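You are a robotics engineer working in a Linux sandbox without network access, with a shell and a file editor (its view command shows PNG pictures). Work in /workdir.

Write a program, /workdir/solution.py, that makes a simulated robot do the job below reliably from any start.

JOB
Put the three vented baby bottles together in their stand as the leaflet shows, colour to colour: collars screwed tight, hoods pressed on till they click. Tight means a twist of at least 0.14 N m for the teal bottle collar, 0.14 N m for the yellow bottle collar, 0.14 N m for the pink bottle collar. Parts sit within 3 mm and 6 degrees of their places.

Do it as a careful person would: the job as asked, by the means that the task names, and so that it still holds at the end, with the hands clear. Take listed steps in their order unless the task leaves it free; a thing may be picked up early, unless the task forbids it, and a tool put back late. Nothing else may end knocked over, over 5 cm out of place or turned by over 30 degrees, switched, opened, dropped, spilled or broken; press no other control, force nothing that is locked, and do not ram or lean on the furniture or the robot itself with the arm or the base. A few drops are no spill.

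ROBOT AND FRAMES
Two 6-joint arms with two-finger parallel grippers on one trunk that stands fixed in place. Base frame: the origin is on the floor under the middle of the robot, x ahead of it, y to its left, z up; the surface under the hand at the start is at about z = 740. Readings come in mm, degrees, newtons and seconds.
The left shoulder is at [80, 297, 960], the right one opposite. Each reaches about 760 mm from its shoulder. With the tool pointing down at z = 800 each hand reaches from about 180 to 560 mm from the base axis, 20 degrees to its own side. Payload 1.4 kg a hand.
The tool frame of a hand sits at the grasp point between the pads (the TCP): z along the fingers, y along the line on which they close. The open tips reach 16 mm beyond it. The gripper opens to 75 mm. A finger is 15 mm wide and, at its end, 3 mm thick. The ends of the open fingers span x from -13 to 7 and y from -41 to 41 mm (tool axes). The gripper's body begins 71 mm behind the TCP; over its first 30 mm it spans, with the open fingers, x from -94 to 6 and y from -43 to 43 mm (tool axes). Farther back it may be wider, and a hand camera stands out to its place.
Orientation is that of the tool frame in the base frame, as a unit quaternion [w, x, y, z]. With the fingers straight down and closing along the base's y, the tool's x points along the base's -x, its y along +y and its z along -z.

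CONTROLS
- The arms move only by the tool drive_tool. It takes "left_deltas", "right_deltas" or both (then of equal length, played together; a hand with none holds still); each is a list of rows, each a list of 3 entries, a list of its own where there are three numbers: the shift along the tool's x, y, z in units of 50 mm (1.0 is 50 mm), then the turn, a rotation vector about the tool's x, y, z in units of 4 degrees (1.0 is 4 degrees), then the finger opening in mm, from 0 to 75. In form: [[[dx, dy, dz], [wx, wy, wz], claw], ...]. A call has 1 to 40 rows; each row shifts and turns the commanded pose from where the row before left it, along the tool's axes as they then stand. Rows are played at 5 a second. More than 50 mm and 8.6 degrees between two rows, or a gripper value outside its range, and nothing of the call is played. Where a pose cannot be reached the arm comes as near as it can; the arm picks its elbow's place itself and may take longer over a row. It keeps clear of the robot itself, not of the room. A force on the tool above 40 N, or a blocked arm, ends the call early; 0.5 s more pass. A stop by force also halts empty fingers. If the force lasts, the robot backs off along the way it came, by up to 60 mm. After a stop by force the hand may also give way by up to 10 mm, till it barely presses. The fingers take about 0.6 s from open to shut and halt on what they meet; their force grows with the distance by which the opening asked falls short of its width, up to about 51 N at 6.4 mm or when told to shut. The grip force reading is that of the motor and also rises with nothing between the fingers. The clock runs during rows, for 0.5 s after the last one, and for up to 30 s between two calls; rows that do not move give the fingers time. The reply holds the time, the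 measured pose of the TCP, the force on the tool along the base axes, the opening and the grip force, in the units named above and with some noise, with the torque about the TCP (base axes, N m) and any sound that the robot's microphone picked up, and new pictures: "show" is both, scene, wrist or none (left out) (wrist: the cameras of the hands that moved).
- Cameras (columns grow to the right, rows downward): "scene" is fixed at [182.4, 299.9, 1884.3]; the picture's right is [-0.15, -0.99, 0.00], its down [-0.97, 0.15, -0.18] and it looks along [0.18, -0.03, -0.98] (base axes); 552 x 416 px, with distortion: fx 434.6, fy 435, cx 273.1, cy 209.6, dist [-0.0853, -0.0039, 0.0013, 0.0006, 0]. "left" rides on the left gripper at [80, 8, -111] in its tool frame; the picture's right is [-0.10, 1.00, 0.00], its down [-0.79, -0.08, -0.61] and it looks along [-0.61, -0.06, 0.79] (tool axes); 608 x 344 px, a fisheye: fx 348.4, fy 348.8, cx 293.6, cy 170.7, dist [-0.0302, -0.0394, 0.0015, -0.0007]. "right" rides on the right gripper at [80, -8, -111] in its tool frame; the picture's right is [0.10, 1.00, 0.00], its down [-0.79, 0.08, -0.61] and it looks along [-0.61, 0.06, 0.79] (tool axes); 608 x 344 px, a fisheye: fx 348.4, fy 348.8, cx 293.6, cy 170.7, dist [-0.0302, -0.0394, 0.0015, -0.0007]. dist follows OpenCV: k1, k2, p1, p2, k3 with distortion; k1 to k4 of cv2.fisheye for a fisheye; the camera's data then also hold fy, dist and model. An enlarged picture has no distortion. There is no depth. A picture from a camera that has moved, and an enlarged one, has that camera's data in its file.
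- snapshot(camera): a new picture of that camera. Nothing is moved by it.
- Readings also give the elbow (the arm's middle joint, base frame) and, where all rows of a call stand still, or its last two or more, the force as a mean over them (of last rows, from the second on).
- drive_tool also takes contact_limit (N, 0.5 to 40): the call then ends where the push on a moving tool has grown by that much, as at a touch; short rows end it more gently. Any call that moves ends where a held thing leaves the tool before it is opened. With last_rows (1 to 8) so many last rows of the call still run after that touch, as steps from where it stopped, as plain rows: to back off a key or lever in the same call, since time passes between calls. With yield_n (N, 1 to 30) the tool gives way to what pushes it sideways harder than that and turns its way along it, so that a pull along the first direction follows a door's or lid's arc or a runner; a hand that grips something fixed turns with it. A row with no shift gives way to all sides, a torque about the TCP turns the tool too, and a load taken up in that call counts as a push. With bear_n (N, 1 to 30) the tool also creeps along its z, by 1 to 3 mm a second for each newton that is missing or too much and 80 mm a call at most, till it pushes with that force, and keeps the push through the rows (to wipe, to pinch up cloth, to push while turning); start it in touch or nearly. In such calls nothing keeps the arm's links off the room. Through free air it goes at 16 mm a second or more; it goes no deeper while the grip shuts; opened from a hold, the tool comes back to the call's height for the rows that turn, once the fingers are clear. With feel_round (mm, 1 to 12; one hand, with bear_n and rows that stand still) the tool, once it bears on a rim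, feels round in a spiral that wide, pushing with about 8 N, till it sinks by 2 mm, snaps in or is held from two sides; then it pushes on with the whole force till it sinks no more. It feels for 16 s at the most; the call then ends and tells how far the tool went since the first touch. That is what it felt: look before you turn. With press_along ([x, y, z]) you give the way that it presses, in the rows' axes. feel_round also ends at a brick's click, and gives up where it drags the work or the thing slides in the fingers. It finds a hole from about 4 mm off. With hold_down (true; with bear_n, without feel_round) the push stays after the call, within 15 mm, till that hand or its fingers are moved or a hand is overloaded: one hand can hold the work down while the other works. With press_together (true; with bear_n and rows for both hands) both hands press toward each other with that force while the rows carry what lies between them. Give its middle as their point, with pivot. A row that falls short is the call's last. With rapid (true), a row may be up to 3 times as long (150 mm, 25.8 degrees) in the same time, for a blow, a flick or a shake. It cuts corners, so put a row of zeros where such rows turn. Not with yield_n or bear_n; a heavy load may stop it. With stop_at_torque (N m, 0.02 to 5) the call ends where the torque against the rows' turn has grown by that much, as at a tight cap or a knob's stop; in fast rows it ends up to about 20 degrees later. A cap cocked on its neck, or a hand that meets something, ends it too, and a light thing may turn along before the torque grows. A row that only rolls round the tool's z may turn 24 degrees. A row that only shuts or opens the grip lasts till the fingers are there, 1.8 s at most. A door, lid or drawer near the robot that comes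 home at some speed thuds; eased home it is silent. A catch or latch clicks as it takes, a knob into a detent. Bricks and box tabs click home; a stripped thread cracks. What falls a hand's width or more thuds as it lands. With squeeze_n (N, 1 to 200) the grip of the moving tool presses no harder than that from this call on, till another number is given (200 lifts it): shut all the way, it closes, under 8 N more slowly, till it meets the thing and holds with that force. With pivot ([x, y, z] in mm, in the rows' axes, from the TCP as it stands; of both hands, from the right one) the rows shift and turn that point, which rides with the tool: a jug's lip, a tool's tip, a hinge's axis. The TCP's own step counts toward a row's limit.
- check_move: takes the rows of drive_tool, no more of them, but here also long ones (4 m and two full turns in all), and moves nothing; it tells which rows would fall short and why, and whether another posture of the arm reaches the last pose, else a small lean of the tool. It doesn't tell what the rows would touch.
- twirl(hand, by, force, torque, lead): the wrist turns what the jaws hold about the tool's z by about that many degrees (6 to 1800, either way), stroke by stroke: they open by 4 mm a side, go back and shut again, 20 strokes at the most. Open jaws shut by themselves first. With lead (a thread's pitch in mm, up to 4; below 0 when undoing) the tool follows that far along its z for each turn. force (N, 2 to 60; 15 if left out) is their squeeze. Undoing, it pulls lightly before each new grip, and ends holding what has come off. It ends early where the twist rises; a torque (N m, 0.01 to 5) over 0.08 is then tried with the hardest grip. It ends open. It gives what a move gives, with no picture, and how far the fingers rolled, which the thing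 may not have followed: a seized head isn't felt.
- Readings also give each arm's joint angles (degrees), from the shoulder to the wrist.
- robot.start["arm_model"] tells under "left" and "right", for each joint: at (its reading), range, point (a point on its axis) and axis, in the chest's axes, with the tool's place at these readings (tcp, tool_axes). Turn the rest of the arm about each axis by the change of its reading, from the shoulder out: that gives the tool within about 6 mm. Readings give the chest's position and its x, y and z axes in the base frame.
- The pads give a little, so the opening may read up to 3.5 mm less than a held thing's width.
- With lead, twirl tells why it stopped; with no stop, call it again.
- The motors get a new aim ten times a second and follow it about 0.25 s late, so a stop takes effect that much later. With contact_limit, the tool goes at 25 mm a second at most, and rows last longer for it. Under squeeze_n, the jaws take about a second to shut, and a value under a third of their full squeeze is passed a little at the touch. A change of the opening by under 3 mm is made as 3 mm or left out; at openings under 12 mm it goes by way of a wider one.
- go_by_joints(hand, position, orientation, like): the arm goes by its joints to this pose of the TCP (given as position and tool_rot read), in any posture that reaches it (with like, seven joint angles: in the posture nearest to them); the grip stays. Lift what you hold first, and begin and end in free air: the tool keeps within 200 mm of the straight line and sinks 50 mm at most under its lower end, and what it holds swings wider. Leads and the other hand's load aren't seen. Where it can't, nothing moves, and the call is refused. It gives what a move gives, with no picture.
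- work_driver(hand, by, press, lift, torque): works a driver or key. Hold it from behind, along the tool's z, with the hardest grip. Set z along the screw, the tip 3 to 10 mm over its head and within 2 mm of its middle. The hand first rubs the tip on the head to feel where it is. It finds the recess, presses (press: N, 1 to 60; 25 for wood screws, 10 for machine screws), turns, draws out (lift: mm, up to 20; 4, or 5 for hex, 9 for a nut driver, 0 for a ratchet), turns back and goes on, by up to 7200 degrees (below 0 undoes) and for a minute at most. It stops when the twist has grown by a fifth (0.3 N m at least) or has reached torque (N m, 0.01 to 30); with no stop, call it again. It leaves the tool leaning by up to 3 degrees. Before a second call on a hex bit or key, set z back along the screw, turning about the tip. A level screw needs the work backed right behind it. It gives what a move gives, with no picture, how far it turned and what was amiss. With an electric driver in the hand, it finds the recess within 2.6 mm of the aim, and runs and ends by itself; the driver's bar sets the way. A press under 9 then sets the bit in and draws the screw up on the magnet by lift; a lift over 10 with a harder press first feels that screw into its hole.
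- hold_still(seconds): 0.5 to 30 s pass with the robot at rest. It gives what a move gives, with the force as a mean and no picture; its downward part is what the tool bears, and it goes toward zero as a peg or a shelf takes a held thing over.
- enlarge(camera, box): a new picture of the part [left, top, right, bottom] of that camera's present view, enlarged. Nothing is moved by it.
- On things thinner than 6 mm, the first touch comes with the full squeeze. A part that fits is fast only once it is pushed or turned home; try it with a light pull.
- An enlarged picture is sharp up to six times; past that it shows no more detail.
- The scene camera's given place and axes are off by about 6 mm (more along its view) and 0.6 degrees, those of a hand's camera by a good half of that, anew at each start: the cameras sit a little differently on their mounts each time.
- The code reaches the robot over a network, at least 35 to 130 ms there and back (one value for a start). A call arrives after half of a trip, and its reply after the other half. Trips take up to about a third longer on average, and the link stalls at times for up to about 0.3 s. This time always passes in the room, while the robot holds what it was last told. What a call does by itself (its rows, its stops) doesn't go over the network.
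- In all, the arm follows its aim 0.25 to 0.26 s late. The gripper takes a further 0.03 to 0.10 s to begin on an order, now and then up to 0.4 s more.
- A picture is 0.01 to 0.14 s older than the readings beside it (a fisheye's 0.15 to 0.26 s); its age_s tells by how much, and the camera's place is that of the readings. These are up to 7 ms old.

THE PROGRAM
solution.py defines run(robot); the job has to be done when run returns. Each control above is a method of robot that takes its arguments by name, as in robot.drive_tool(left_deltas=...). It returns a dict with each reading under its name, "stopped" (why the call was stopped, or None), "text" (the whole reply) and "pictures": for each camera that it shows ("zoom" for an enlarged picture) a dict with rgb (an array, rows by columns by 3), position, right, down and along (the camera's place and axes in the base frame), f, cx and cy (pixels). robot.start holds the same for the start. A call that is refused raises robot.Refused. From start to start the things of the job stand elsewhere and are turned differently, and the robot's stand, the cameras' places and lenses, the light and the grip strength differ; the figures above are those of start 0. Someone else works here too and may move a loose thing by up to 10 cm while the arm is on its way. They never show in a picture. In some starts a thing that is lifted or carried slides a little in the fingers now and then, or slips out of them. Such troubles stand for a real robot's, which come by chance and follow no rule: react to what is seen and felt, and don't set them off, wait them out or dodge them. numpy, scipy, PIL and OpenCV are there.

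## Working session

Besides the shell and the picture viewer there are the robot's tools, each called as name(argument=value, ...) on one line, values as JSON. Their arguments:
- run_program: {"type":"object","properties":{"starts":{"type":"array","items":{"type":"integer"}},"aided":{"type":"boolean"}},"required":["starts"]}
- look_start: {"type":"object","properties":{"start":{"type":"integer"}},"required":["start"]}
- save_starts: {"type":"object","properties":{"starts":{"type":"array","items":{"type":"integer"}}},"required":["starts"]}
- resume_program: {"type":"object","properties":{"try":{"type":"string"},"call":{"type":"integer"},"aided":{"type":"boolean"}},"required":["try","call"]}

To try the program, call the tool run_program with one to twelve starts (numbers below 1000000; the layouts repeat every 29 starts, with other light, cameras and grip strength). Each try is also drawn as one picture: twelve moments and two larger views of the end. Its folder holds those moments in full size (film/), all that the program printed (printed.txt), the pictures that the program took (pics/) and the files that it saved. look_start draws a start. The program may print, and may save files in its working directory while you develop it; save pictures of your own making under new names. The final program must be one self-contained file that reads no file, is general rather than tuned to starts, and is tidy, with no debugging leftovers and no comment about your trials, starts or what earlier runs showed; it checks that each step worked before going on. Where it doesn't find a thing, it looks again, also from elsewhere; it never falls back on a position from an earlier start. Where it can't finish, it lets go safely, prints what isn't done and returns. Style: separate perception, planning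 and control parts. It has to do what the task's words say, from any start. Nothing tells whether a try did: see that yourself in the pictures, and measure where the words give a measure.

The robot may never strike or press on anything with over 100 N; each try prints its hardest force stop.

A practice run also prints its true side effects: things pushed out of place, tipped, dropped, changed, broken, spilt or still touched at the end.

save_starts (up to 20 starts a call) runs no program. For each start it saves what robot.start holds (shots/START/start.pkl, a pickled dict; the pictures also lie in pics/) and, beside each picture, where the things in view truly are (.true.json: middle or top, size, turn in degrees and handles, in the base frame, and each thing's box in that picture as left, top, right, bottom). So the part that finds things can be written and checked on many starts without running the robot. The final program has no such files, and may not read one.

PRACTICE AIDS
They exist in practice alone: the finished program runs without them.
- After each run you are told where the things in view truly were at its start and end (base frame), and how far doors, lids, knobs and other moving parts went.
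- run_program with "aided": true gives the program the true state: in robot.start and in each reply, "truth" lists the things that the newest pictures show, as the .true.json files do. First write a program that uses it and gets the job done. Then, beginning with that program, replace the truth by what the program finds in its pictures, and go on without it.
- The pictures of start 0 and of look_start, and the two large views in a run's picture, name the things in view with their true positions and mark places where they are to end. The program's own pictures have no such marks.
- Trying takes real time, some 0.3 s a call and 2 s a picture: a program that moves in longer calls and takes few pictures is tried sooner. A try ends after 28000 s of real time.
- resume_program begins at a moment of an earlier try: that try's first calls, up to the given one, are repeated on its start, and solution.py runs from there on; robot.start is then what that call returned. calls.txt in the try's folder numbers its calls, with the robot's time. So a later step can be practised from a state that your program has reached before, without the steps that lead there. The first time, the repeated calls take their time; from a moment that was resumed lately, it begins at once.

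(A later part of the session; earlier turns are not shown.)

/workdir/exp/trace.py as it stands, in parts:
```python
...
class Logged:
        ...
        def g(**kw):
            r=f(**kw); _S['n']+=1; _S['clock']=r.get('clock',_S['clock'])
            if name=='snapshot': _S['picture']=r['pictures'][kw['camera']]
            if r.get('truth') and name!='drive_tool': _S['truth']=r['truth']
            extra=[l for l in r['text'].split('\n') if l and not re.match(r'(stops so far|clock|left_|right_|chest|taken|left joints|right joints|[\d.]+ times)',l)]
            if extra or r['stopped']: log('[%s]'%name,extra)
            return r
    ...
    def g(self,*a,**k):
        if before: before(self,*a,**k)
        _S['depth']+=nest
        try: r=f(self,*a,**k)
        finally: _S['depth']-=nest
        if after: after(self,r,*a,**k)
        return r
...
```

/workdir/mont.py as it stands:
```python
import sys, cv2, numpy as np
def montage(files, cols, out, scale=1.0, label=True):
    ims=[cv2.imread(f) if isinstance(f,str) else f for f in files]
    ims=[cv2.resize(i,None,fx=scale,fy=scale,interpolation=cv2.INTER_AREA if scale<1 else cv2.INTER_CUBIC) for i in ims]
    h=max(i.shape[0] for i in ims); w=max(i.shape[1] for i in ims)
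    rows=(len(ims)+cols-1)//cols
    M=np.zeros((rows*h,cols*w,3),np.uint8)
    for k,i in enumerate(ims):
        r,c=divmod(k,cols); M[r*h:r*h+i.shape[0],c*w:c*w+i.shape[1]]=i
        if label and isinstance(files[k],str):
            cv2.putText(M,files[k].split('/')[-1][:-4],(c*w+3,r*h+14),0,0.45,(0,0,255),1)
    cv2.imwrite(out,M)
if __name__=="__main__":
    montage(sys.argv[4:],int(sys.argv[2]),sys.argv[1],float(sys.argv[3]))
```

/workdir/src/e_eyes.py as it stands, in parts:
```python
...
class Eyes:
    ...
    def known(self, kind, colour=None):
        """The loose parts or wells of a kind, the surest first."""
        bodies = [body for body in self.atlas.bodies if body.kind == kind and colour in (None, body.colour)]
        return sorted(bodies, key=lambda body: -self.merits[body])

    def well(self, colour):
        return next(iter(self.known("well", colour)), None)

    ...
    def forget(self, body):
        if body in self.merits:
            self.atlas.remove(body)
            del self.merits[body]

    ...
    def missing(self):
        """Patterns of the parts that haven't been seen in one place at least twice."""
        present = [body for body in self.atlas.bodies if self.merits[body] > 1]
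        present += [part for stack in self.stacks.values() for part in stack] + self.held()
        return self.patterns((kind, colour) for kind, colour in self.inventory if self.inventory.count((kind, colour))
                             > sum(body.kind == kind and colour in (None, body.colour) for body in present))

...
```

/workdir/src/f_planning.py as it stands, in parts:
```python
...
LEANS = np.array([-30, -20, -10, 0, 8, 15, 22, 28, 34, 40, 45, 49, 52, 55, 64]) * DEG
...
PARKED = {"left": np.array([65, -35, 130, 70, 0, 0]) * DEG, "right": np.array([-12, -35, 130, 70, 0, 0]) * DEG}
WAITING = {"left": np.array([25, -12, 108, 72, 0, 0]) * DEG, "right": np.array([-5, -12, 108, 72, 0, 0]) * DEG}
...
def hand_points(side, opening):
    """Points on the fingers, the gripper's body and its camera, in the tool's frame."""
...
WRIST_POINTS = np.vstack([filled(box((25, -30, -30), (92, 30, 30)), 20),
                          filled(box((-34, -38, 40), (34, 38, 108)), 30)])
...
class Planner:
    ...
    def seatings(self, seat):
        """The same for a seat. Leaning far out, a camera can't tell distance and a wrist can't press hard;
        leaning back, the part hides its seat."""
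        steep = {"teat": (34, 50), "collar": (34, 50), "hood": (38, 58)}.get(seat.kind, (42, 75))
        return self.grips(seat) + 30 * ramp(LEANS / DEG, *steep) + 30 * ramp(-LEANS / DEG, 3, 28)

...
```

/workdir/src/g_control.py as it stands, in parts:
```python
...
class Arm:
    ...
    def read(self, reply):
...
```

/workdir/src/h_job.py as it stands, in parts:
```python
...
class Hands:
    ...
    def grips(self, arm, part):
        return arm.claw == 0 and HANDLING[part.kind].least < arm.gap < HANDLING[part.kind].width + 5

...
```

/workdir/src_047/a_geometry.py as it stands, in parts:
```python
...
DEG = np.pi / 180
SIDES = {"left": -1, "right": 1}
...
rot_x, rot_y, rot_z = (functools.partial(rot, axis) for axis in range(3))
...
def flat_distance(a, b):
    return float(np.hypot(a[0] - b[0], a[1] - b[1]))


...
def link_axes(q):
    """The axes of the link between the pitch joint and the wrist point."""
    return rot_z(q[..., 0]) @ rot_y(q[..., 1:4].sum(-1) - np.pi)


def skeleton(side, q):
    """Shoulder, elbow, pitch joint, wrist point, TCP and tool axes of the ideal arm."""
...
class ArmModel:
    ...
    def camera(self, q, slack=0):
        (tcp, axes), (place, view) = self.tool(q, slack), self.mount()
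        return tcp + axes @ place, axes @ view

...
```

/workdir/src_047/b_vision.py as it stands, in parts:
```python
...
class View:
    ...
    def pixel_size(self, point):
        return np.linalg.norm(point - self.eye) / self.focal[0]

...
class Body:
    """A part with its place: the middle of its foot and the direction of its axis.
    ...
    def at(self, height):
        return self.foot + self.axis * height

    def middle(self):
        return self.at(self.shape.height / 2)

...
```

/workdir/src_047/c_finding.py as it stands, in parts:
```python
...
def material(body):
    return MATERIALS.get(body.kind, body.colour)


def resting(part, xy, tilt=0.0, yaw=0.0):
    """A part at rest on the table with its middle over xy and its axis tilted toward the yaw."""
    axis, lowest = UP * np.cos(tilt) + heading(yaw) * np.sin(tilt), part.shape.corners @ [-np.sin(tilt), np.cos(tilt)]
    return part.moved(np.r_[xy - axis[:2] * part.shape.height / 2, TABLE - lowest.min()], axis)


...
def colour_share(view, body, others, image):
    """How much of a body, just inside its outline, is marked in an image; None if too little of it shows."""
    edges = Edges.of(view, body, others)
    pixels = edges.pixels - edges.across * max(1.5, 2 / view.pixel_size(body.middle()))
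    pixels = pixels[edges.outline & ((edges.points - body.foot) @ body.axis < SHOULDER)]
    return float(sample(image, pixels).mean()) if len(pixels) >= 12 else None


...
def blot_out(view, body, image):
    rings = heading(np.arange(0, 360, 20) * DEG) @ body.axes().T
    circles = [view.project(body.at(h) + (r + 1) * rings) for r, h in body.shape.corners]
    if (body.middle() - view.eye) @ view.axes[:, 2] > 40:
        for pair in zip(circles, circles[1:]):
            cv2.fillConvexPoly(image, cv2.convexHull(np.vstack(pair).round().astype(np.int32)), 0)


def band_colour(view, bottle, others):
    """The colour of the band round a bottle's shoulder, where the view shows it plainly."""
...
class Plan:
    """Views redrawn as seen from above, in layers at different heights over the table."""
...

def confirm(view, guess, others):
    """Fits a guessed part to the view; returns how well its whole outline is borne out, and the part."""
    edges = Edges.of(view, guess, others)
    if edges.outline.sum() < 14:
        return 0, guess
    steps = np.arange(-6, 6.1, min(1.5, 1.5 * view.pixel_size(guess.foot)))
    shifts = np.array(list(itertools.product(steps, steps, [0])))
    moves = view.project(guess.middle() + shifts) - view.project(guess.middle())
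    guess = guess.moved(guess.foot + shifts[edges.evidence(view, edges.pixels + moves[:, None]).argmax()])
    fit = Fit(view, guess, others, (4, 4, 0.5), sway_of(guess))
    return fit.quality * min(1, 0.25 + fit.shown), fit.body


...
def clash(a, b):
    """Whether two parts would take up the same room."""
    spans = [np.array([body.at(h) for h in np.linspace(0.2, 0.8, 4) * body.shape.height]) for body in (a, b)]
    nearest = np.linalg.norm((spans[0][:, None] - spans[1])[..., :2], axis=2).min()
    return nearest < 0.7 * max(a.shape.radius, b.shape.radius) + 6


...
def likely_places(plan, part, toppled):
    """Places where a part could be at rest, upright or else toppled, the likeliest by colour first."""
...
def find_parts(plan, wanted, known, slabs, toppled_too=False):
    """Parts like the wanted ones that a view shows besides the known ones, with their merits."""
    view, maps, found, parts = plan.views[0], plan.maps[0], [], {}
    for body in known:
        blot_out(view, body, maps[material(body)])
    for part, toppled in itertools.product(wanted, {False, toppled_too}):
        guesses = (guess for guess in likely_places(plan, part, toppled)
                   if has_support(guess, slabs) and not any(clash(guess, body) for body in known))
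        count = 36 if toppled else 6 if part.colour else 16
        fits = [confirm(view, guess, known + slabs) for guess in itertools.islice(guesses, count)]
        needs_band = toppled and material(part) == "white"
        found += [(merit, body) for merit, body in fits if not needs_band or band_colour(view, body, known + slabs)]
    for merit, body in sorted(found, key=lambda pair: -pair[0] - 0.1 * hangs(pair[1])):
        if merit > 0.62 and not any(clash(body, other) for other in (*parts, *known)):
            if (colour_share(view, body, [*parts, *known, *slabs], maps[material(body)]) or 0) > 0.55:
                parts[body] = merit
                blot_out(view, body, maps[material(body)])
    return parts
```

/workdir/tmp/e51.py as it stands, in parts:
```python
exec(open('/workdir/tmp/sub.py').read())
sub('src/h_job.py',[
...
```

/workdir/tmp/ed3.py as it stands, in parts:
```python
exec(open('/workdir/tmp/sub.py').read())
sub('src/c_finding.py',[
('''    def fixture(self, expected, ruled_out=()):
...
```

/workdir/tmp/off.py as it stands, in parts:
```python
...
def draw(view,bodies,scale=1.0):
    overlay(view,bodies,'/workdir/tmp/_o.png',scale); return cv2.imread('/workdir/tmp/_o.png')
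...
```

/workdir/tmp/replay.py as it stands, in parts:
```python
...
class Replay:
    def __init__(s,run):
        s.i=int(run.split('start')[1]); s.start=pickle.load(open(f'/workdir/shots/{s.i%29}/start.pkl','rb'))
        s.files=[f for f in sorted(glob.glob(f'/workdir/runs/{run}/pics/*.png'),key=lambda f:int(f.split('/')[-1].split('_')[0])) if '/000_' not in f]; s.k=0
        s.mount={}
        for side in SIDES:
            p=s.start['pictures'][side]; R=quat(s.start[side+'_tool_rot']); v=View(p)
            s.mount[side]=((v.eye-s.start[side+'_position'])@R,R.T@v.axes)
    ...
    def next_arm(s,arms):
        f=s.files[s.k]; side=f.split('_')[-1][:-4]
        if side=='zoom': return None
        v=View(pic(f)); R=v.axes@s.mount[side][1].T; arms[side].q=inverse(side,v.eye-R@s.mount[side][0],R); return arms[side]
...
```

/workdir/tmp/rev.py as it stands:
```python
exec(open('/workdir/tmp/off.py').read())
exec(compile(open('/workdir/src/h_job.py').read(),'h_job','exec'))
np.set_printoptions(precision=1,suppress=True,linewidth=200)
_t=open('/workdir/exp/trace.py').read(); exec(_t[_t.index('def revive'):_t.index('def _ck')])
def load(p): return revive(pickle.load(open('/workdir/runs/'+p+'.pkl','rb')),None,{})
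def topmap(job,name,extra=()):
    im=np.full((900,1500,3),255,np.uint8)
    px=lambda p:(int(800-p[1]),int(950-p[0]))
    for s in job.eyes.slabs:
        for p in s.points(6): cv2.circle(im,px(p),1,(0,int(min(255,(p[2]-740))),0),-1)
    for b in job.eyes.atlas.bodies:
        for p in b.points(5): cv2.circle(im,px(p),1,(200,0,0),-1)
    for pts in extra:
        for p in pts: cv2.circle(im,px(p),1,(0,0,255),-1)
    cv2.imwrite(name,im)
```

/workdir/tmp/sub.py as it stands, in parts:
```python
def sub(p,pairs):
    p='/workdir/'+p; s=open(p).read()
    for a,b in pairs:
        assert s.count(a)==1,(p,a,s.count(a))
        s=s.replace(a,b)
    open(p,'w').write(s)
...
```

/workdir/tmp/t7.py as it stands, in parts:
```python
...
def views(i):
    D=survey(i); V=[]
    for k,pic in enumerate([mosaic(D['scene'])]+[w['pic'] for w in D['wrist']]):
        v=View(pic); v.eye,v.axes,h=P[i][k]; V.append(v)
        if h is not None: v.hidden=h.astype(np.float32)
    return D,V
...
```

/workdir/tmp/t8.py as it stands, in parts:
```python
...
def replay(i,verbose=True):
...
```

```bash
cd /workdir && sed -n 100,200p src/h_job.py; sed -n 266,284p src/e_eyes.py; cat tmp/off.py; cat tmp/sub.py; cat L.sh dev.sh mk.sh
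```

```text
        _, axes = self.planner.stance(arm.side, move.held, part)
        self.inspect(arm, well or part, arm.model.joints(*carrying(move.held, part, axes)))
        part = well.contents()[-1] if well else part
        if part.colour != move.held.colour:
            raise Setback(f"the {move.held} has turned out to be {part.colour}")
        cost, axes = self.planner.stance(arm.side, move.held, part)
        if cost > min(move.cost + Planner.DIRECT, Planner.HOPELESS):
            raise Setback(f"the {part} needs another grip")
        seen = self.reach_for(arm, part, move.held, axes)
        self.close_on(arm, part)
        tcp, axes = arm.pose()
        arm.held = arm.taken = centred(seen.within(tcp, axes))
        self.tries_with_grip = 0
        if well:
            well.stack.pop()
        self.eyes.forget(part)
        arm.glide(tcp + way_out(part, axes), axes)
        return arm

    def put_down(self, arm, spot):
        """Stands the held part on the table."""
        _, axes = self.planner.stance(arm.side, arm.held, spot)
        for height in (70, 14):
            tcp, axes = carrying(arm.held, spot.moved(spot.foot + height * UP), axes)
            if height == 70:
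                self.go(arm, arm.model.joints(tcp, axes))
            else:
                arm.glide(tcp, axes)
            self.eyes.refit_held(self.eyes.look(arm), arm)
        arm.glide(*carrying(arm.held, spot.moved(spot.foot - 2.5 * UP), axes), pace=5)
        xy = arm.where(arm.held.foot)[:2]
        part = spot.moved(np.r_[xy, TABLE], UP) if comes_to_stand(spot) else spot.moved(np.r_[xy, spot.foot[2]])
        self.last_handled = arm, part
        self.leave(arm, part)
        self.eyes.note(part, 3, (2, 2, 0.3) if stands(spot) else (4, 4, 0.3))

    def sight_seat(self, arm, well):
        """Measures the held part and, if the picture has room for it, its seat; returns the seat."""
        view = self.eyes.look(arm)
        if not (self.grips(arm, arm.held) and self.eyes.refit_held(view, arm)):
            raise Setback(f"the {arm.held} is not to be seen in the fingers")
        if well not in self.eyes.merits:
            raise Setback(f"the {well} is not where it was")
        return self.eyes.seat(view, well, arm.held)

    def insert(self, arm, well):
        """Sets the held part into a well, or onto what the well holds."""
        self.tries_with_grip += 1
        how = HANDLING[arm.held.kind]
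        seat = arm.held.moved(well.at(how.seat), UP)
        _, axes = self.planner.stance(arm.side, arm.held, seat)
        self.inspect(arm, well, arm.model.joints(*carrying(arm.held, seat, axes)))
        seat = seat.moved(well.at(how.seat))
        tcp, axes = carrying(arm.held, seat, self.planner.stance(arm.side, arm.held, seat)[1])
        self.go(arm, arm.model.joints(tcp + way_out(seat, axes), axes))
        self.sight_seat(arm, well)
        if self.rig.thudded:
            raise Setback("something has fallen")
        self.rig.heard = ""
        for beyond, hover in ((0, 9), (-0.5, 14), (-1.5, 14)):
            home, short = self.lower(arm, well, axes, beyond, hover)
            if seat.kind == "hood":
                home = "snap" in self.rig.heard or home and self.press_home(arm)
            if home or short > how.narrow + 6:
                break
        if not home and (seat.kind == "hood" or short > max(5.5, how.slack + 2)):
            self.withdraw(arm, well, seat)
            raise Setback(f"the {seat} doesn't go home")
        well.stack.append(seat.moved(how.seat * UP))
        self.last_handled = arm, seat
        self.leave(arm, seat)
        self.eyes.atlas.loosen(well, (1, 1, 0))
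        if seat.kind != "hood":
            self.check_seated(arm, well)

    def withdraw(self, arm, well, seat):
        """Lifts a part that has jammed, to be gripped anew, and makes sure of what was under it."""
        self.tries_with_grip = self.TRIES_WITH_GRIP
        tcp, axes = arm.pose()
        arm.glide(tcp + way_out(seat, axes), axes, pace=6)
        if well.stack:
            self.check_seated(arm, well)

    def lower(self, arm, well, axes, beyond, hover):
        """Lines the held part up, hovering over its seat or a little beyond, and lets it down.

        Tells whether it is home, and by how much it has stopped short.
        """
        how, aside = HANDLING[arm.held.kind], beyond * unit(axes[:, 0] * [-1, -1, 0])
        arm.glide(*carrying(arm.held, arm.held.moved(well.at(how.seat + how.narrow + hover), UP), axes), pace=8)
        for _ in range(2):
            mouth = self.sight_seat(arm, well).at(how.mouth) + aside
            if not arm.settle(arm.held.at(how.mouth), mouth + how.narrow * UP, 1.5 if how.narrow > 20 else 0.7):
                break
        if how.narrow > 20:
            arm.sink(arm.held.foot, mouth[2] + how.narrow - 5)
            arm.glide(*carrying(arm.held, arm.held.moved(mouth - 3 * UP, UP), axes), pace=6)
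        else:
            arm.sink(arm.held.at(how.mouth), mouth[2] - 4)
        seat = self.sight_seat(arm, well)
        part = arm.held.carried(*arm.pose())
        """Notes as loose any missing part that has dropped onto its seat."""
        for well, part in itertools.product(self.known("well"), self.missing()):
            if takes(well, part):
                seen = self.find_on_seat(view, self.seat(view, well, part))
                if seen and not any(body.kind == seen.kind and clash(body, seen) for body in self.atlas.bodies):
                    self.note(seen, 0.9, (2, 2, 2))

    def refit_held(self, view, arm):
        """Measures how a part sits in the fingers, where it may have slid or swung; tells whether it shows there."""
        tcp, axes = arm.pose()
        across, give = axes[:, 1], max(1 - arm.gap / HANDLING["teat"].width, 0) * (arm.held.kind == "teat")

        def around(held):
            part, slides = held.carried(tcp, axes), itertools.product(np.arange(-24, 6.1, 1.2), (-4, -2, 0, 2, 4))
            return seek(view, part, self.things(), np.arange(-50, 51, 5)[:, None] * DEG * across,
                        np.array(list(slides)) @ [part.axis, np.cross(across, part.axis)], (1, 1, 2),
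                        pinched_at(held), np.eye(3) - give * np.outer(across, across))

        fit = around(arm.held)
import sys,glob,pickle,time; sys.path.insert(0,'/workdir')
from mont import montage
for f in sorted(glob.glob('/workdir/src/[a-g]_*.py')):
    if 'd_control' not in f: exec(compile(open(f).read(),f,'exec'))
exec(open('/workdir/exp/dev.py').read())
SURV={int(f.split('start')[1].split('/')[0]):f for f in sorted(glob.glob('/workdir/runs/02[34]_start*/survey.pkl'))}
def survey(i): return pickle.load(open(SURV[i],'rb'))
def draw(view,bodies,scale=1.0):
    overlay(view,bodies,'/workdir/tmp/_o.png',scale); return cv2.imread('/workdir/tmp/_o.png')
def tbodies(D):
    T=list(D['truth'].values()); B=truth_bodies([t for t in T if t['tilt']<3]); return B
def sub(p,pairs):
    p='/workdir/'+p; s=open(p).read()
    for a,b in pairs:
        assert s.count(a)==1,(p,a,s.count(a))
        s=s.replace(a,b)
    open(p,'w').write(s)
def between(p,a,b,new):
    p='/workdir/'+p; s=open(p).read(); assert s.count(a)==1,(a,s.count(a)); i=s.index(a); j=s.index(b,i+1) if b else len(s)
    open(p,'w').write(s[:i]+new+s[j:])
#!/bin/bash
# L.sh run_dir from to [exclude regex]
awk -v a=$2 -v b=$3 '{n=substr($1,2)+0} n>=a&&n<=b' runs/$1/log.txt | grep -vE "RECOVER|advance|forget|${4:-XXXX}" | sed 's/  */ /g; s/stand \[[^|]*| //; s/\[ /[/g' | cut -c1-200
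#!/bin/bash
cd /workdir && ./mk.sh src/[a-z]_*.py exp/trace.py
#!/bin/bash
cat "$@" > /workdir/solution.py && python3 -m py_compile /workdir/solution.py && echo built $(wc -l < /workdir/solution.py)
```

```bash
cd /workdir && cp -r src src_053 && ./L.sh 053_start26 600 660 | cut -c1-260 | head -70
```

```text
#603 1322s INSERT left pink well@[244.9 143.4 740. ]
#605 1330s held q [73 73 74 72 75] d [0.1 -0. 0.1] ang 0.3 
#607 1334s held q [69 69 69 69 58] d [0.1 0.1 -0.1] ang 0.1 
#607 1334s sight capped lean 16 est [-1.4 0.8 37.1] tilt [0.4 -0.1] q70
#609 1337s held q [67 67 70 67 58] d [-0. -0. -0.] ang 0.1 
#609 1337s sight capped lean 16 est [0.3 0.4 30.9] tilt [0.1 -0.1] q70
#611 1342s settle x2 step mm [-1.4 12.2 0.9]
#612 1342s held q [69 69 68 68 65] d [0.1 -0.1 0.1] ang 0.1 
#612 1342s sight capped lean 16 est [8. -0.5 31.5] tilt [-1. 0.2] q69
#615 1348s held q [70 70 68 71 56] d [0.1 0. -0.1] ang 0.2 
#615 1348s sight capped lean 16 est [-0.9 -0.9 -0.7] tilt [0.4 0. ] q72
#615 1348s lowered True F [1.4 -0.4 0.5]
#618 1353s onseat pink capped q0.71 n163 d [0.2 -1.1 -0.2] ax [0.3 -0. ] 
#618 1353s truth: 
#618 1353s PICK Move(1 left teal hood@[251.3 -248. 740.1] lean34 )
#625 1368s [drive_tool] ['left hand out of reach, approached as far as the arm can: row 1 (row 1: the arm would meet the other arm; short by 13.0 mm and 1.0 degrees)']
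#626 1369s >>> Trying again: the arm can't get there.
#628 1371s [drive_tool] ['left hand out of reach, approached as far as the arm can: row 1 (row 1: the arm would meet the other arm; short by 4.0 mm and 0.0 degrees)']
#630 1373s PICK Move(1 left teal hood@[251.3 -248. 740.1] lean34 )
#631 1376s [drive_tool] ['left hand out of reach, approached as far as the arm can: row 1 (row 1: the arm would meet the other arm; short by 18.0 mm and 0.0 degrees)']
#632 1377s >>> Trying again: the arm can't get there.
#634 1379s [drive_tool] ['left hand out of reach, approached as far as the arm can: row 1 (row 1: the arm would meet the other arm; short by 13.0 mm and 1.0 degrees)']
#636 1380s PICK Move(1 left teal hood@[251.3 -248. 740.1] lean34 )
#637 1383s [drive_tool] ['left hand out of reach, approached as far as the arm can: row 1 (row 1: the arm would meet the other arm; short by 27.0 mm and 1.0 degrees)']
#638 1384s >>> Trying again: the arm can't get there.
#640 1386s [drive_tool] ['left hand out of reach, approached as far as the arm can: row 1 (row 1: the arm would meet the other arm; short by 14.0 mm and 1.0 degrees)']
#642 1388s PICK Move(1 left teal hood@[251.3 -248. 740.1] lean34 )
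#643 1390s [drive_tool] ['left hand out of reach, approached as far as the arm can: row 1 (row 1: the arm would meet the other arm; short by 27.0 mm and 1.0 degrees)']
#644 1391s >>> Trying again: the arm can't get there.
#646 1393s [drive_tool] ['left hand out of reach, approached as far as the arm can: row 1 (row 1: the arm would meet the other arm; short by 15.0 mm and 1.0 degrees)']
#648 1395s PICK Move(1 left teal hood@[251.3 -248. 740.1] lean34 )
#649 1397s [drive_tool] ['left hand out of reach, approached as far as the arm can: row 1 (row 1: the arm would meet the other arm; short by 21.0 mm and 1.0 degrees)']
#650 1398s >>> Trying again: the arm can't get there.
#652 1400s [drive_tool] ['left hand out of reach, approached as far as the arm can: row 1 (row 1: the arm would meet the other arm; short by 13.0 mm and 1.0 degrees)']
#654 1402s PICK Move(1 left teal hood@[251.3 -248. 740.1] lean34 )
#655 1405s [drive_tool] ['left hand out of reach, approached as far as the arm can: row 1 (row 1: the arm would meet the other arm; short by 19.0 mm and 1.0 degrees)']
#656 1406s >>> Trying again: the arm can't get there.
#658 1407s [drive_tool] ['left hand out of reach, approached as far as the arm can: row 1 (row 1: the arm would meet the other arm; short by 15.0 mm and 1.0 degrees)']
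#660 1409s PICK Move(1 left teal hood@[251.3 -248. 740.1] lean34 )
```

```bash
cd /workdir && cat > tmp/w1.py <<'EOF'
exec(open('/workdir/tmp/rev.py').read())
import glob
print(sorted(glob.glob('/workdir/runs/053_start26/ck06[12]*')+glob.glob('/workdir/runs/053_start26/ck063*')))
job=load('053_start26/ck0630'); A=job.rig.arms
for s,a in A.items():
    print(s,a.q/DEG); 
    for n,p in zip(('sh','elb','pitch','wrist','tcp'),skeleton(s,a.q)): print('  ',n,p)
    print('   cam',a.model.camera(a.q)[0])
def cloud(s,q):
    sh,el,pj,wr,tcp,ax=skeleton(s,q)
    return np.vstack([tcp+hand_points(s,75)@ax.T, wr+WRIST_POINTS@link_axes(q).T])
L,R=cloud('left',A['left'].q),cloud('right',A['right'].q)
D=np.linalg.norm(L[:,None]-R,axis=2); i,j=np.unravel_index(D.argmin(),D.shape); print(D.min(),L[i],R[j])
for s in SIDES:
    for nm,Q in (('parked',PARKED),('waiting',WAITING)): print(s,nm,*skeleton(s,Q[s])[1:5])
job=load('053_start26/ck0618'); P=job.planner; E=job.eyes
print([ (b,b.foot) for b in E.atlas.bodies], P.wall)
h=E.known('hood','teal')[0]; print(LEANS/DEG); print(P.grips(h)); w=E.well('teal'); print(P.seatings(Body('hood','teal',w.at(120))))
EOF
python3 tmp/w1.py; tail -5 runs/053_start26/calls.txt | cut -c1-300; grep -l "would meet" runs/0*/log.txt | head -30
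```

```text
['/workdir/runs/053_start26/ck0618.pkl', '/workdir/runs/053_start26/ck0630.pkl', '/workdir/runs/053_start26/ck0636.pkl']
left [-69.7  63.9  57.3  24.1   9.   19.3]
   sh [ 66.9 281.2 960. ]
   elb [ 149.3   58.9 1076. ]
   pitch [ 232.8 -166.7 1000.3]
   wrist [ 247.4 -206.2  939.4]
   tcp [ 257.5 -267.   778.8]
   cam [ 268.1 -114.6  817.9]
right [-12.1 -34.9 130.   69.7   0.1   0.1]
   sh [  79.6 -304.2  960. ]
   elb [ -68.1 -272.6 1176.5]
   pitch [ 175.8 -324.8 1214.4]
   wrist [ 194.7 -328.9 1142.9]
   tcp [ 195.6 -329.2  970.9]
   cam [  85.1 -310.5 1053.2]
19.200280622738326 [ 243.9 -283.1  998.7] [ 235.3 -299.4 1003.8]
left parked [   4.5  180.9 1176.3] [ 109.8  406.8 1214.7] [ 117.9  424.2 1143.2] [118.1 424.7 971.2]
left waiting [  28.4  285.3 1218.2] [ 254.9  390.9 1252.3] [ 268.8  397.4 1179.9] [ 261.2  393.8 1008.1]
right parked [ -68.6 -272.7 1176.3] [ 175.3 -324.5 1214.7] [ 194.  -328.5 1143.2] [ 194.6 -328.6  971.2]
right waiting [  25.2 -297.  1218.2] [ 274.2 -318.7 1252.3] [ 289.5 -320.1 1179.9] [ 281.1 -319.3 1008.1]
[(yellow well, array([324.4, 133.5, 739.9])), (teal hood, array([ 251.3, -248. ,  740.1])), (yellow hood, array([ 470.1, -305.6,  740. ])), (pink hood, array([534. , 168.3, 740. ])), (pink well, array([245. , 143.5, 740. ])), (teal well, array([403.3, 123.6, 739.5]))] -470.0
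[-30. -20. -10.   0.   8.  15.  22.  28.  34.  40.  45.  49.  52.  55.  64.]
[[  9.9   inf   inf   inf   inf   inf   inf   2.2   0.1   0.1   0.2   0.2   0.5   2.3 300.1]
 [  0.5   0.1   0.1   0.3   0.7   1.    1.3   1.6   3.1  58.3 312.4   inf   inf   inf   inf]]
[[31.4 21.7  9.8  2.   0.3  0.1  0.1  0.   0.   3.1 10.8 16.9 21.7 26.6 32.8]
 [34.6  inf  inf  inf  inf  inf  inf  0.5  0.2  3.4 11.1 17.3 21.9 26.4 31.1]]
800 1576.4 s go_by_joints
801 1577.4 s drive_tool
802 1578.2 s drive_tool
803 1579.1 s go_by_joints
804 1580.1 s drive_tool
runs/030_start12/log.txt
runs/031_start12/log.txt
runs/032_start12/log.txt
runs/038_start4/log.txt
runs/047_start269/log.txt
runs/050_start269/log.txt
runs/053_start22/log.txt
runs/053_start26/log.txt
```

```bash
cd /workdir && ./L.sh 053_start25 560 640 | cut -c1-200 | head -40; ls runs/053_start25/pics | sed -n '/^57/,/^60/p' | head -40; ls runs/053_start25/ck05[6-9]* runs/053_start25/v05[6-9]*; cat exp/dev.py | head -40
```

```text
#560 1182s collar height 103.7
#560 1182s PICK Move(1 left teal capped@[492.9 270.6 747.7] lean15 ) teal well@[492.9 270.6 739.7]
#567 1196s reloc capped q0.74 n253 ray/side/up [0.8 -0.3 -0.2] elbow 84 
#569 1199s gap 49.0 crept [0.2 -0. -0.1]
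#570 1202s TIGHTEN left
#571 1204s [drive_tool] ['heard: thud', 'stopped in row 6 (left hand): the held thing left the tool; the commanded pose is now the measured one']
#571 1204s >>> Trying again: stopped in row 6 (left hand): the held thing left the tool; the commanded pose is now the measured one.
#573 1207s CHECK_STAND
#573 1207s SEARCH [teal capped]
#575 1210s onseat teal capped q0.29 n105 d [-2.2 -0. 12. ] ax [18.6 -1.3] FAILED
#577 1218s onseat teal capped q0.27 n174 d [0.4 5.5 -1.2] ax [-15.2 11.9] FAILED
#579 1227s onseat teal capped q0.23 n146 d [-5.1 -3.4 1.3] ax [-7.6 1.1] FAILED
#586 1235s onseat teal capped q0.62 n151 d [3. 2.2 9. ] ax [-13.2 -10.9] FAILED
#588 1245s onseat teal capped q0.26 n112 d [-3.8 -3.3 5.7] ax [-13.4 -14.4] FAILED
#590 1252s onseat teal capped q0.11 n42 d [3.7 -4.6 -4.6] ax [-1.6 -20.1] FAILED
#592 1258s onseat teal capped q0.00 n0 d [0. 0. 0.] ax [0. 0.] FAILED
#594 1264s onseat teal capped q0.37 n144 d [-1.9 -4.4 -1.7] ax [-19.9 0.8] FAILED
#596 1270s onseat teal capped q0.36 n52 d [4.1 4.4 3. ] ax [-17.5 -0.1] FAILED
#598 1277s onseat teal capped q0.19 n103 d [-4.2 -4.3 12. ] ax [-9.7 0.2] FAILED
#601 1288s onseat teal capped q0.37 n18 d [3.7 -4. 4.1] ax [12.1 -14.7] FAILED
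#603 1295s onseat teal capped q0.31 n69 d [4.5 1.7 7.3] ax [0.4 9.3] FAILED
#605 1301s onseat teal capped q0.00 n0 d [0. 0. 0.] ax [0. 0.] FAILED
#607 1308s onseat teal capped q0.00 n0 d [0. 0. 0.] ax [0. 0.] FAILED
#607 1308s searched; missing [teal capped]
#607 1308s >>> Trying again: no collar is to be seen.
#609 1313s SEARCH [teal capped]
#612 1322s onseat teal capped q0.25 n141 d [1.2 -0.7 7.3] ax [20.3 -1.7] FAILED
#614 1329s onseat teal capped q0.35 n174 d [0.7 4.8 -1.8] ax [-14.9 12.5] FAILED
#616 1339s onseat teal capped q0.21 n161 d [-1.9 -4. -2.5] ax [-15.2 -12.2] FAILED
#623 1346s onseat teal capped q0.61 n148 d [3. 2.2 9.1] ax [-13.2 -10.8] FAILED
#625 1354s locate teal well q0.64 n28 d [0.7 -0. -0.1] 
#625 1354s onseat teal capped q0.22 n21 d [-4.1 4.3 5. ] ax [0.6 -17.5] FAILED
#627 1361s onseat teal capped q0.22 n66 d [2.5 -2.8 -4.7] ax [-8.9 -0.9] FAILED
#629 1367s onseat teal capped q0.38 n65 d [-2.1 -0. -0.1] ax [-12.7 -11.8] FAILED
#631 1373s onseat teal capped q0.36 n177 d [2.4 1.6 -0.4] ax [-14.6 -13. ] FAILED
#633 1380s onseat teal capped q0.36 n126 d [-3.9 2.8 -4.6] ax [-9.4 -1.9] FAILED
#635 1387s onseat teal capped q0.00 n0 d [0. 0. 0.] ax [0. 0.] FAILED
#638 1398s locate teal well q0.51 n17 d [2.5 -5.6 -0.1] FAILED
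#638 1398s onseat teal capped q0.27 n44 d [3.5 0.1 5. ] ax [-18.5 -1.6] FAILED
#640 1404s onseat teal capped q0.38 n55 d [-3.6 1.8 -5.6] ax [12.7 12.9] FAILED
570_left.json
570_left.png
572_left.json
572_left.png
576_left.json
576_left.png
579_left.json
579_left.png
582_left.json
582_left.png
584_left.json
584_left.png
587_left.json
587_left.png
589_left.json
589_left.png
615_left.json
615_left.png
617_left.json
617_left.png
620_left.json
620_left.png
622_left.json
622_left.png
630_left.json
630_left.png
633_left.json
633_left.png
635_left.json
635_left.png
637_zoom.json
637_zoom.png
638_zoom.json
638_zoom.png
639_zoom.json
639_zoom.png
640_zoom.json
640_zoom.png
641_zoom.json
641_zoom.png
runs/053_start25/ck0560.pkl
runs/053_start25/ck0570.pkl
runs/053_start25/ck0573.pkl
runs/053_start25/v0560.jpg
runs/053_start25/v0562.jpg
runs/053_start25/v0565.jpg
runs/053_start25/v0567.jpg
runs/053_start25/v0575.jpg
runs/053_start25/v0577.jpg
runs/053_start25/v0579.jpg
runs/053_start25/v0586.jpg
runs/053_start25/v0588.jpg
runs/053_start25/v0590.jpg
runs/053_start25/v0592.jpg
runs/053_start25/v0594.jpg
runs/053_start25/v0596.jpg
runs/053_start25/v0598.jpg

import pickle, time, re
np.set_printoptions(precision=2,suppress=True,linewidth=200)
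class Logged:
    def __init__(s,robot): s.r=robot; s.start=robot.start; s.Refused=robot.Refused; s.truth=robot.start.get('truth'); s.n=0; s.clock=0
    def __getattr__(s,name):
        f=getattr(s.r,name)
        def g(**kw):
            r=f(**kw); s.n+=1; s.last=r; s.clock=r.get('clock',s.clock)
            if 'truth' in r: s.truth=r['truth']
            extra=[l for l in r['text'].split('\n') if not re.match(r'(clock|left_|right_|chest|taken|left joints|right joints|[\d.]+ times)',l)]
            if extra or r['stopped']: print('   [%d %s]'%(s.n,name),r['stopped'],extra)
            return r
        return g
def show(A,tag=''):
    p,R=A.pose(); print(tag,'#%d'%A.robot.n,'p',p,'z',R[:,2]/DEG*[1,1,0],'lead',(A.aimed_joints()-A.q)/DEG,'F',A.force,'M',A.moment,'gap',A.gap,A.grip_force)
def save(name,obj): pickle.dump(obj,open(name,'wb'))
def overlay(view,bodies,name,scale=1.5):
    im=cv2.resize(view.rgb[...,::-1],None,fx=scale,fy=scale,interpolation=cv2.INTER_CUBIC).copy()
    for b in bodies:
        for u in Edges.of(view,b,[o for o in bodies if o is not b]).pixels: cv2.circle(im,tuple(np.round(((u+.5)*scale-.5)*16).astype(int)),11,(0,0,255),-1,cv2.LINE_AA,4)
    cv2.imwrite(name,im)
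def truth_bodies(tr):
    out=[]
    for t in tr:
        c=np.array(t['centre']); n=t['name']
        if n=='bottle stand':
            for k,col in zip((-1,0,1),('teal','yellow','pink')): out.append(Body('well',col,c-[0,0,16]+k*80*heading(t['yaw']*DEG)))
        else:
            kind='collar' if 'collar' in n else 'hood' if 'hood' in n else 'bottle' if 'bottle' in n else 'vent' if 'vent' in n else 'teat'
            out.append(Body(kind,n.split()[0] if kind not in('vent','teat') else None,c-[0,0,SHAPES[kind].height/2]))
    return out
def near(robot,p,r=45):
    print('   truth:',[(t['name'].split()[-1],t['centre'],'tilt',t['tilt'],'yaw',t['yaw'],t['foot_top_z'],{k:v for k,v in t.items() if k not in('name','centre','tilt','yaw','foot_top_z','size','box')}) for t in robot.truth if flat_distance(t['centre'],p)<r])
```

```bash
cd /workdir && cat > tmp/relook.py <<'EOF'
exec(open('/workdir/tmp/replay.py').read())
def looks(run):
    files=[f for f in sorted(glob.glob(f'/workdir/runs/{run}/pics/*.png'),key=lambda f:int(f.split('/')[-1].split('_')[0])) if '/000_' not in f]
    vs=sorted(int(f[-8:-4]) for f in glob.glob(f'/workdir/runs/{run}/v[0-9]*.jpg')); out={}; k=0
    for n in vs:
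        if 'zoom' in files[k]:
            j=k
            while j<len(files) and 'zoom' in files[j]: j+=1
            out[n]=files[k:j]; k=j
        else: out[n]=[files[k]]; k+=1
        if k>=len(files): break
    return out
class Relook:
    def __init__(s,run,ck):
        s.job=load(f'{run}/ck{ck:04d}'); s.L=looks(run); s.R=Replay(run); s.E=s.job.eyes; s.E.robot=s.R
        s.R.start=dict(s.R.start,pictures=pickle.load(open(f'/workdir/runs/{run}/start.pkl','rb'))['pictures'])
    def look(s,n,**k):
        s.R.files,s.R.k=s.L[n],0
        return s.E.look(s.R.next_arm(s.job.rig.arms),**k)
EOF
cat > tmp/w2.py <<'EOF'
exec(open('/workdir/tmp/relook.py').read())
R=Relook('053_start25',573); E=R.E
print([(b,b.foot) for b in E.atlas.bodies], E.missing())
_fp=find_parts
def find_parts(plan,wanted,known,slabs,toppled_too=False):
    view=plan.views[0]; maps={k:v.copy() for k,v in plan.maps[0].items()}
    r=_fp(plan,wanted,known,slabs,toppled_too)
    plan=Plan([view])
    for b in known: blot_out(view,b,plan.maps[0][material(b)])
    part=wanted[0]; true=resting(part,np.array([378,275.]),90*DEG,180*DEG)
    G=likely_places(plan,part,True); 
    near=[(i,g.middle()[:2].round(),round(np.arctan2(g.axis[1],g.axis[0])/DEG),any(clash(g,b) for b in known)) for i,g in enumerate(G) if flat_distance(g.middle(),true.middle())<25]
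    m,b=confirm(view,true,known+slabs)
    print(len(G),near[:6]); print('  true merit %.2f'%m,b.middle(),b.axis,'band',band_colour(view,b,known+slabs),'share',colour_share(view,b,known+slabs,plan.maps[0]['white']),'clash',[x for x in known if clash(b,x)],'found',r)
    im=draw(view,[b]); w=cv2.cvtColor((plan.maps[0]['white']*255).astype(np.uint8),cv2.COLOR_GRAY2BGR)
    cv2.imwrite('/workdir/tmp/w2_%d.png'%N,np.hstack([im,w]))
    return r
for N in (575,577,579,586,588,590,594):
    print(N,R.L[N][0].split('/')[-1]); R.look(N,toppled=True)
EOF
python3 tmp/w2.py && python3 mont.py tmp/m.png 1 1.0 tmp/w2_575.png tmp/w2_577.png tmp/w2_579.png tmp/w2_588.png
```

```text
Traceback (most recent call last):
  File "/workdir/tmp/w2.py", line 2, in <module>
    R=Relook('053_start25',573); E=R.E
  File "<string>", line 15, in __init__
  File "<string>", line 13, in __init__
FileNotFoundError: [Errno 2] No such file or directory: '/workdir/shots/25/start.pkl'
```

```bash
cd /workdir && ls shots | tr '\n' ' '; sed -i "s#s.start=pickle.load(open(f'/workdir/shots/{s.i%29}/start.pkl','rb'))#s.start=pickle.load(open(f'/workdir/shots/0/start.pkl','rb'))#" tmp/replay.py; cat runs/053_start25/pics/570_left.json | head -c 900; ls runs/053_start25/pics | head -8
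```

```text
0 1 10 11 12 13 14 15 16 17 18 19 2 3 4 5 6 7 8 9 {"position": [364.6, 319.9, 980.3], "right": [0.3273, 0.9422, 0.0716], "down": [0.2923, -0.173, 0.9405], "along": [0.8986, -0.2869, -0.3321], "f": 348.4, "cx": 293.6, "cy": 170.7, "fy": 348.8, "dist": [-0.0302, -0.0394, 0.0015, -0.0007], "model": "fisheye", "age_s": 0.218}000_left.json
000_left.png
000_right.json
000_right.png
000_scene.json
000_scene.png
004_zoom.json
004_zoom.png
```

```bash
cd /workdir && python3 tmp/w2.py && python3 mont.py tmp/m.png 1 1.0 tmp/w2_575.png tmp/w2_577.png tmp/w2_579.png tmp/w2_588.png
```

```text
[(yellow well, array([487.9, 190.8, 739.9])), (pink well, array([483. , 111. , 739.9])), (teal hood, array([583.1,  -4.6, 740. ])), (yellow hood, array([ 630.8, -219.4,  740.1])), (pink hood, array([503.4, -57.4, 740. ])), (teal well, array([493. , 270.5, 739.7]))] [teal capped]
575 630_left.png
280 [(37, array([393., 261.]), -165, False), (43, array([396., 264.]), 180, False)]
  true merit 0.30 [374.8 266.5 766.1] [-1. -0.  0.] band None share 0.647223711013794 clash [] found {}
577 633_left.png
643 [(5, array([381., 267.]), 180, False), (7, array([381., 273.]), 165, False), (13, array([399., 273.]), 150, False), (15, array([381., 261.]), -165, False), (109, array([384., 267.]), -150, False), (313, array([384., 297.]), 105, False)]
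  true merit 0.41 [382.9 269.  766.1] [-1.  -0.  -0.1] band None share 0.775129497051239 clash [] found {}
579 635_left.png
296 [(0, array([381., 273.]), 180, False), (3, array([375., 282.]), 165, False), (9, array([390., 267.]), -165, False), (41, array([375., 285.]), 150, False)]
  true merit 0.32 [384.3 266.9 766.1] [-1. -0.  0.] band None share 0.5400499105453491 clash [] found {}
586 637_zoom.png
478 [(2, array([381., 267.]), 180, False), (9, array([387., 264.]), -165, False), (33, array([381., 273.]), 165, False), (47, array([393., 261.]), -150, False), (143, array([369., 279.]), 150, False), (333, array([372., 288.]), 135, False)]
  true merit 0.58 [386.4 266.5 766.1] [-1. -0. -0.] band None share 0.7652078866958618 clash [] found {}
588 644_left.png
477 [(16, array([384., 267.]), 180, False), (21, array([384., 273.]), 165, False), (37, array([390., 264.]), -165, False), (73, array([393., 273.]), 150, False), (151, array([399., 264.]), -150, False), (253, array([369., 294.]), 135, False)]
  true merit 0.60 [379.  267.4 766.2] [-1. -0.  0.] band None share 0.6477036476135254 clash [] found {}
590 646_left.png
498 []
  true merit 0.00 [378.  275.  766.1] [-1.  0.  0.] band None share None clash [] found {}
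594 650_left.png
402 []
  true merit 0.16 [381.2 280.7 766.1] [-1.  0.  0.] band None share 0.06580647081136703 clash [] found {}
```

View /workdir/tmp/m.png

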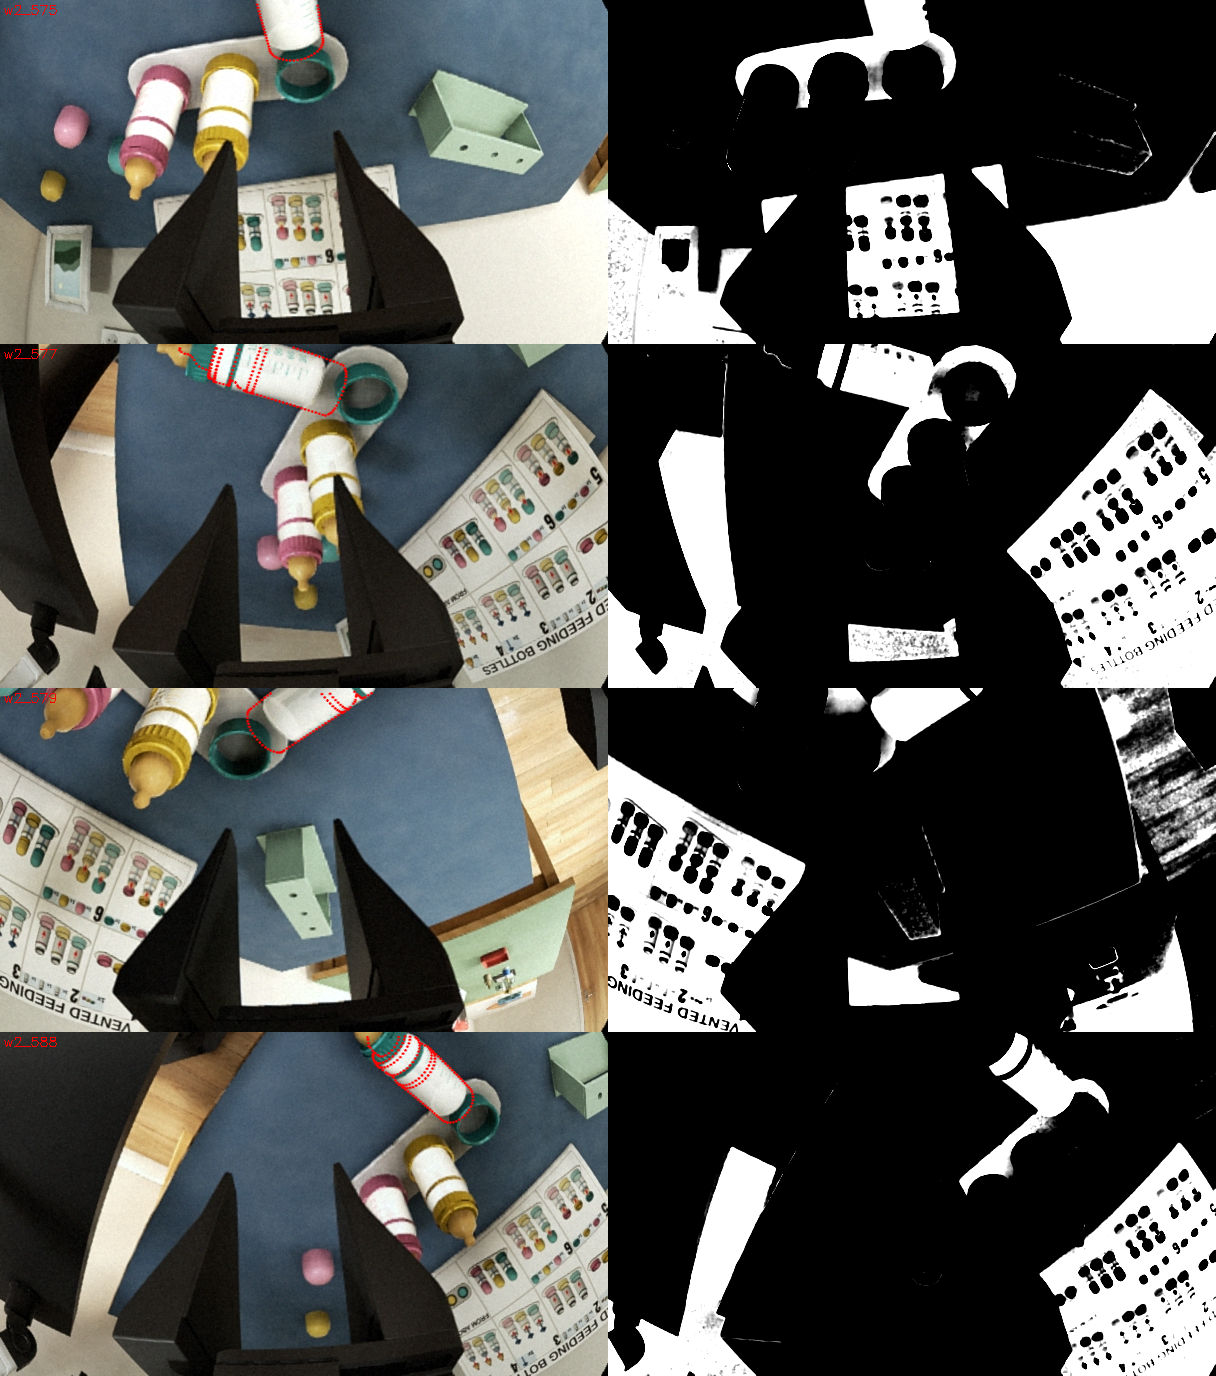

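```bash
cd /workdir && cat > tmp/e1.py <<'EOF'
exec(open('/workdir/tmp/sub.py').read())
sub('src/c_finding.py',[
('''    steps = np.arange(-6, 6.1, min(1.5, 1.5 * view.pixel_size(guess.foot)))
    shifts = np.array(list(itertools.product(steps, steps, [0])))
''','''    spacing, leeway = min(1.5, 1.5 * view.pixel_size(guess.foot)), 6 + lengthwise * np.hypot(*guess.axis[:2])
    shifts = np.array(list(itertools.product(np.arange(-leeway, leeway + 0.1, spacing), np.arange(-6, 6.1, spacing), [0])))
    shifts = shifts @ rot_z(-np.arctan2(guess.axis[1], guess.axis[0]))
'''),
('''def confirm(view, guess, others):
    """Fits a guessed part to the view; returns how well its whole outline is borne out, and the part."""
''','''def confirm(view, guess, others, lengthwise=0):
    """Fits a guessed part to the view; returns how well its whole outline is borne out, and the part.

    lengthwise is how much farther a lying part may be off along its axis than across it.
    """
'''),
('''        fits = [confirm(view, guess, known + slabs) for guess in itertools.islice(guesses, count)]
''','''        fits = [confirm(view, guess, known + slabs, part.shape.height / 5) for guess in itertools.islice(guesses, count)]
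'''),
])
EOF
python3 tmp/e1.py; sed -i 's/\[378,275.\]/[357,275.]/; s/<25\]/<35]/' tmp/w2.py; python3 tmp/w2.py
```

```text
[(yellow well, array([487.9, 190.8, 739.9])), (pink well, array([483. , 111. , 739.9])), (teal hood, array([583.1,  -4.6, 740. ])), (yellow hood, array([ 630.8, -219.4,  740.1])), (pink hood, array([503.4, -57.4, 740. ])), (teal well, array([493. , 270.5, 739.7]))] [teal capped]
575 630_left.png
280 []
  true merit 0.52 [362.8 266.6 766.1] [-1. -0. -0.] band None share 0.9495213031768799 clash [] found {}
577 633_left.png
643 [(5, array([381., 267.]), 180, False), (7, array([381., 273.]), 165, False), (15, array([381., 261.]), -165, False), (109, array([384., 267.]), -150, False), (313, array([384., 297.]), 105, False)]
  true merit 0.64 [362.2 267.8 766.2] [-1. -0. -0.] band teal share 0.9559959769248962 clash [] found {teal capped: np.float64(0.6440228992565111)}
579 635_left.png
586 637_zoom.png
588 644_left.png
590 646_left.png
594 650_left.png
```

```bash
cd /workdir && cat >> tmp/w2.py <<'EOF'
    for b in E.known('capped'): print('   noted',b.middle(),b.axis,E.merits[b]); E.forget(b)
EOF
sed -i 's/for N in (575,577,579,586,588,590,594)/for N in (577,579,586,588,594,596,612,614,616,623,625)/' tmp/w2.py; python3 tmp/w2.py | grep -v "^[0-9]* \["
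```

```text
[(yellow well, array([487.9, 190.8, 739.9])), (pink well, array([483. , 111. , 739.9])), (teal hood, array([583.1,  -4.6, 740. ])), (yellow hood, array([ 630.8, -219.4,  740.1])), (pink hood, array([503.4, -57.4, 740. ])), (teal well, array([493. , 270.5, 739.7]))] [teal capped]
577 633_left.png
  true merit 0.64 [362.3 267.8 766.2] [-1. -0. -0.] band teal share 0.9559959769248962 clash [] found {teal capped: np.float64(0.6440742483193224)}
   noted [362.2 268.  766.5] [-1. -0. -0.] 0.6440742483193224
579 635_left.png
  true merit 0.44 [363.2 266.2 766.1] [-1. -0. -0.] band teal share 0.9319655299186707 clash [] found {}
586 637_zoom.png
  true merit 0.90 [362.9 266.1 766.1] [-1. -0. -0.] band teal share 0.9502429366111755 clash [] found {teal capped: 0.9031091332435608}
   noted [363.  266.1 766.1] [-1. -0. -0.] 0.9031091332435608
588 644_left.png
  true merit 0.90 [362.8 266.9 766.2] [-1. -0. -0.] band teal share 0.9103332757949829 clash [] found {teal capped: np.float64(0.9090225313391005)}
   noted [362.7 266.9 766.3] [-1. -0. -0.] 0.9090225313391005
594 650_left.png
  true merit 0.00 [357.  275.  766.1] [-1.  0.  0.] band None share None clash [] found {}
596 652_left.png
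  true merit 0.00 [357.  275.  766.1] [-1.  0.  0.] band None share None clash [] found {}
612 669_left.png
  true merit 0.53 [362.8 265.4 766.1] [-1. -0. -0.] band None share 0.948550820350647 clash [] found {}
614 671_left.png
  true merit 0.71 [362.4 267.7 766.2] [-1. -0. -0.] band teal share 0.9638158082962036 clash [] found {teal capped: np.float64(0.7205882602267795)}
   noted [362.3 267.9 766.4] [-1. -0. -0.] 0.7205882602267795
616 673_left.png
  true merit 0.43 [363.3 266.5 766.1] [-1. -0. -0.] band teal share 0.937086284160614 clash [] found {}
623 675_zoom.png
  true merit 0.89 [363.  266.2 766.1] [-1. -0. -0.] band teal share 0.9526602625846863 clash [] found {teal capped: 0.8916666507720947}
   noted [363.  266.2 766.1] [-1. -0. -0.] 0.8916666507720947
625 683_left.png
  true merit 0.92 [363.2 266.2 766.3] [-1. -0. -0.] band teal share 0.9445005655288696 clash [] found {teal capped: 0.9240380525588989}
   noted [362.8 266.  766.7] [-1. -0. -0.] 0.9240380525588989
```

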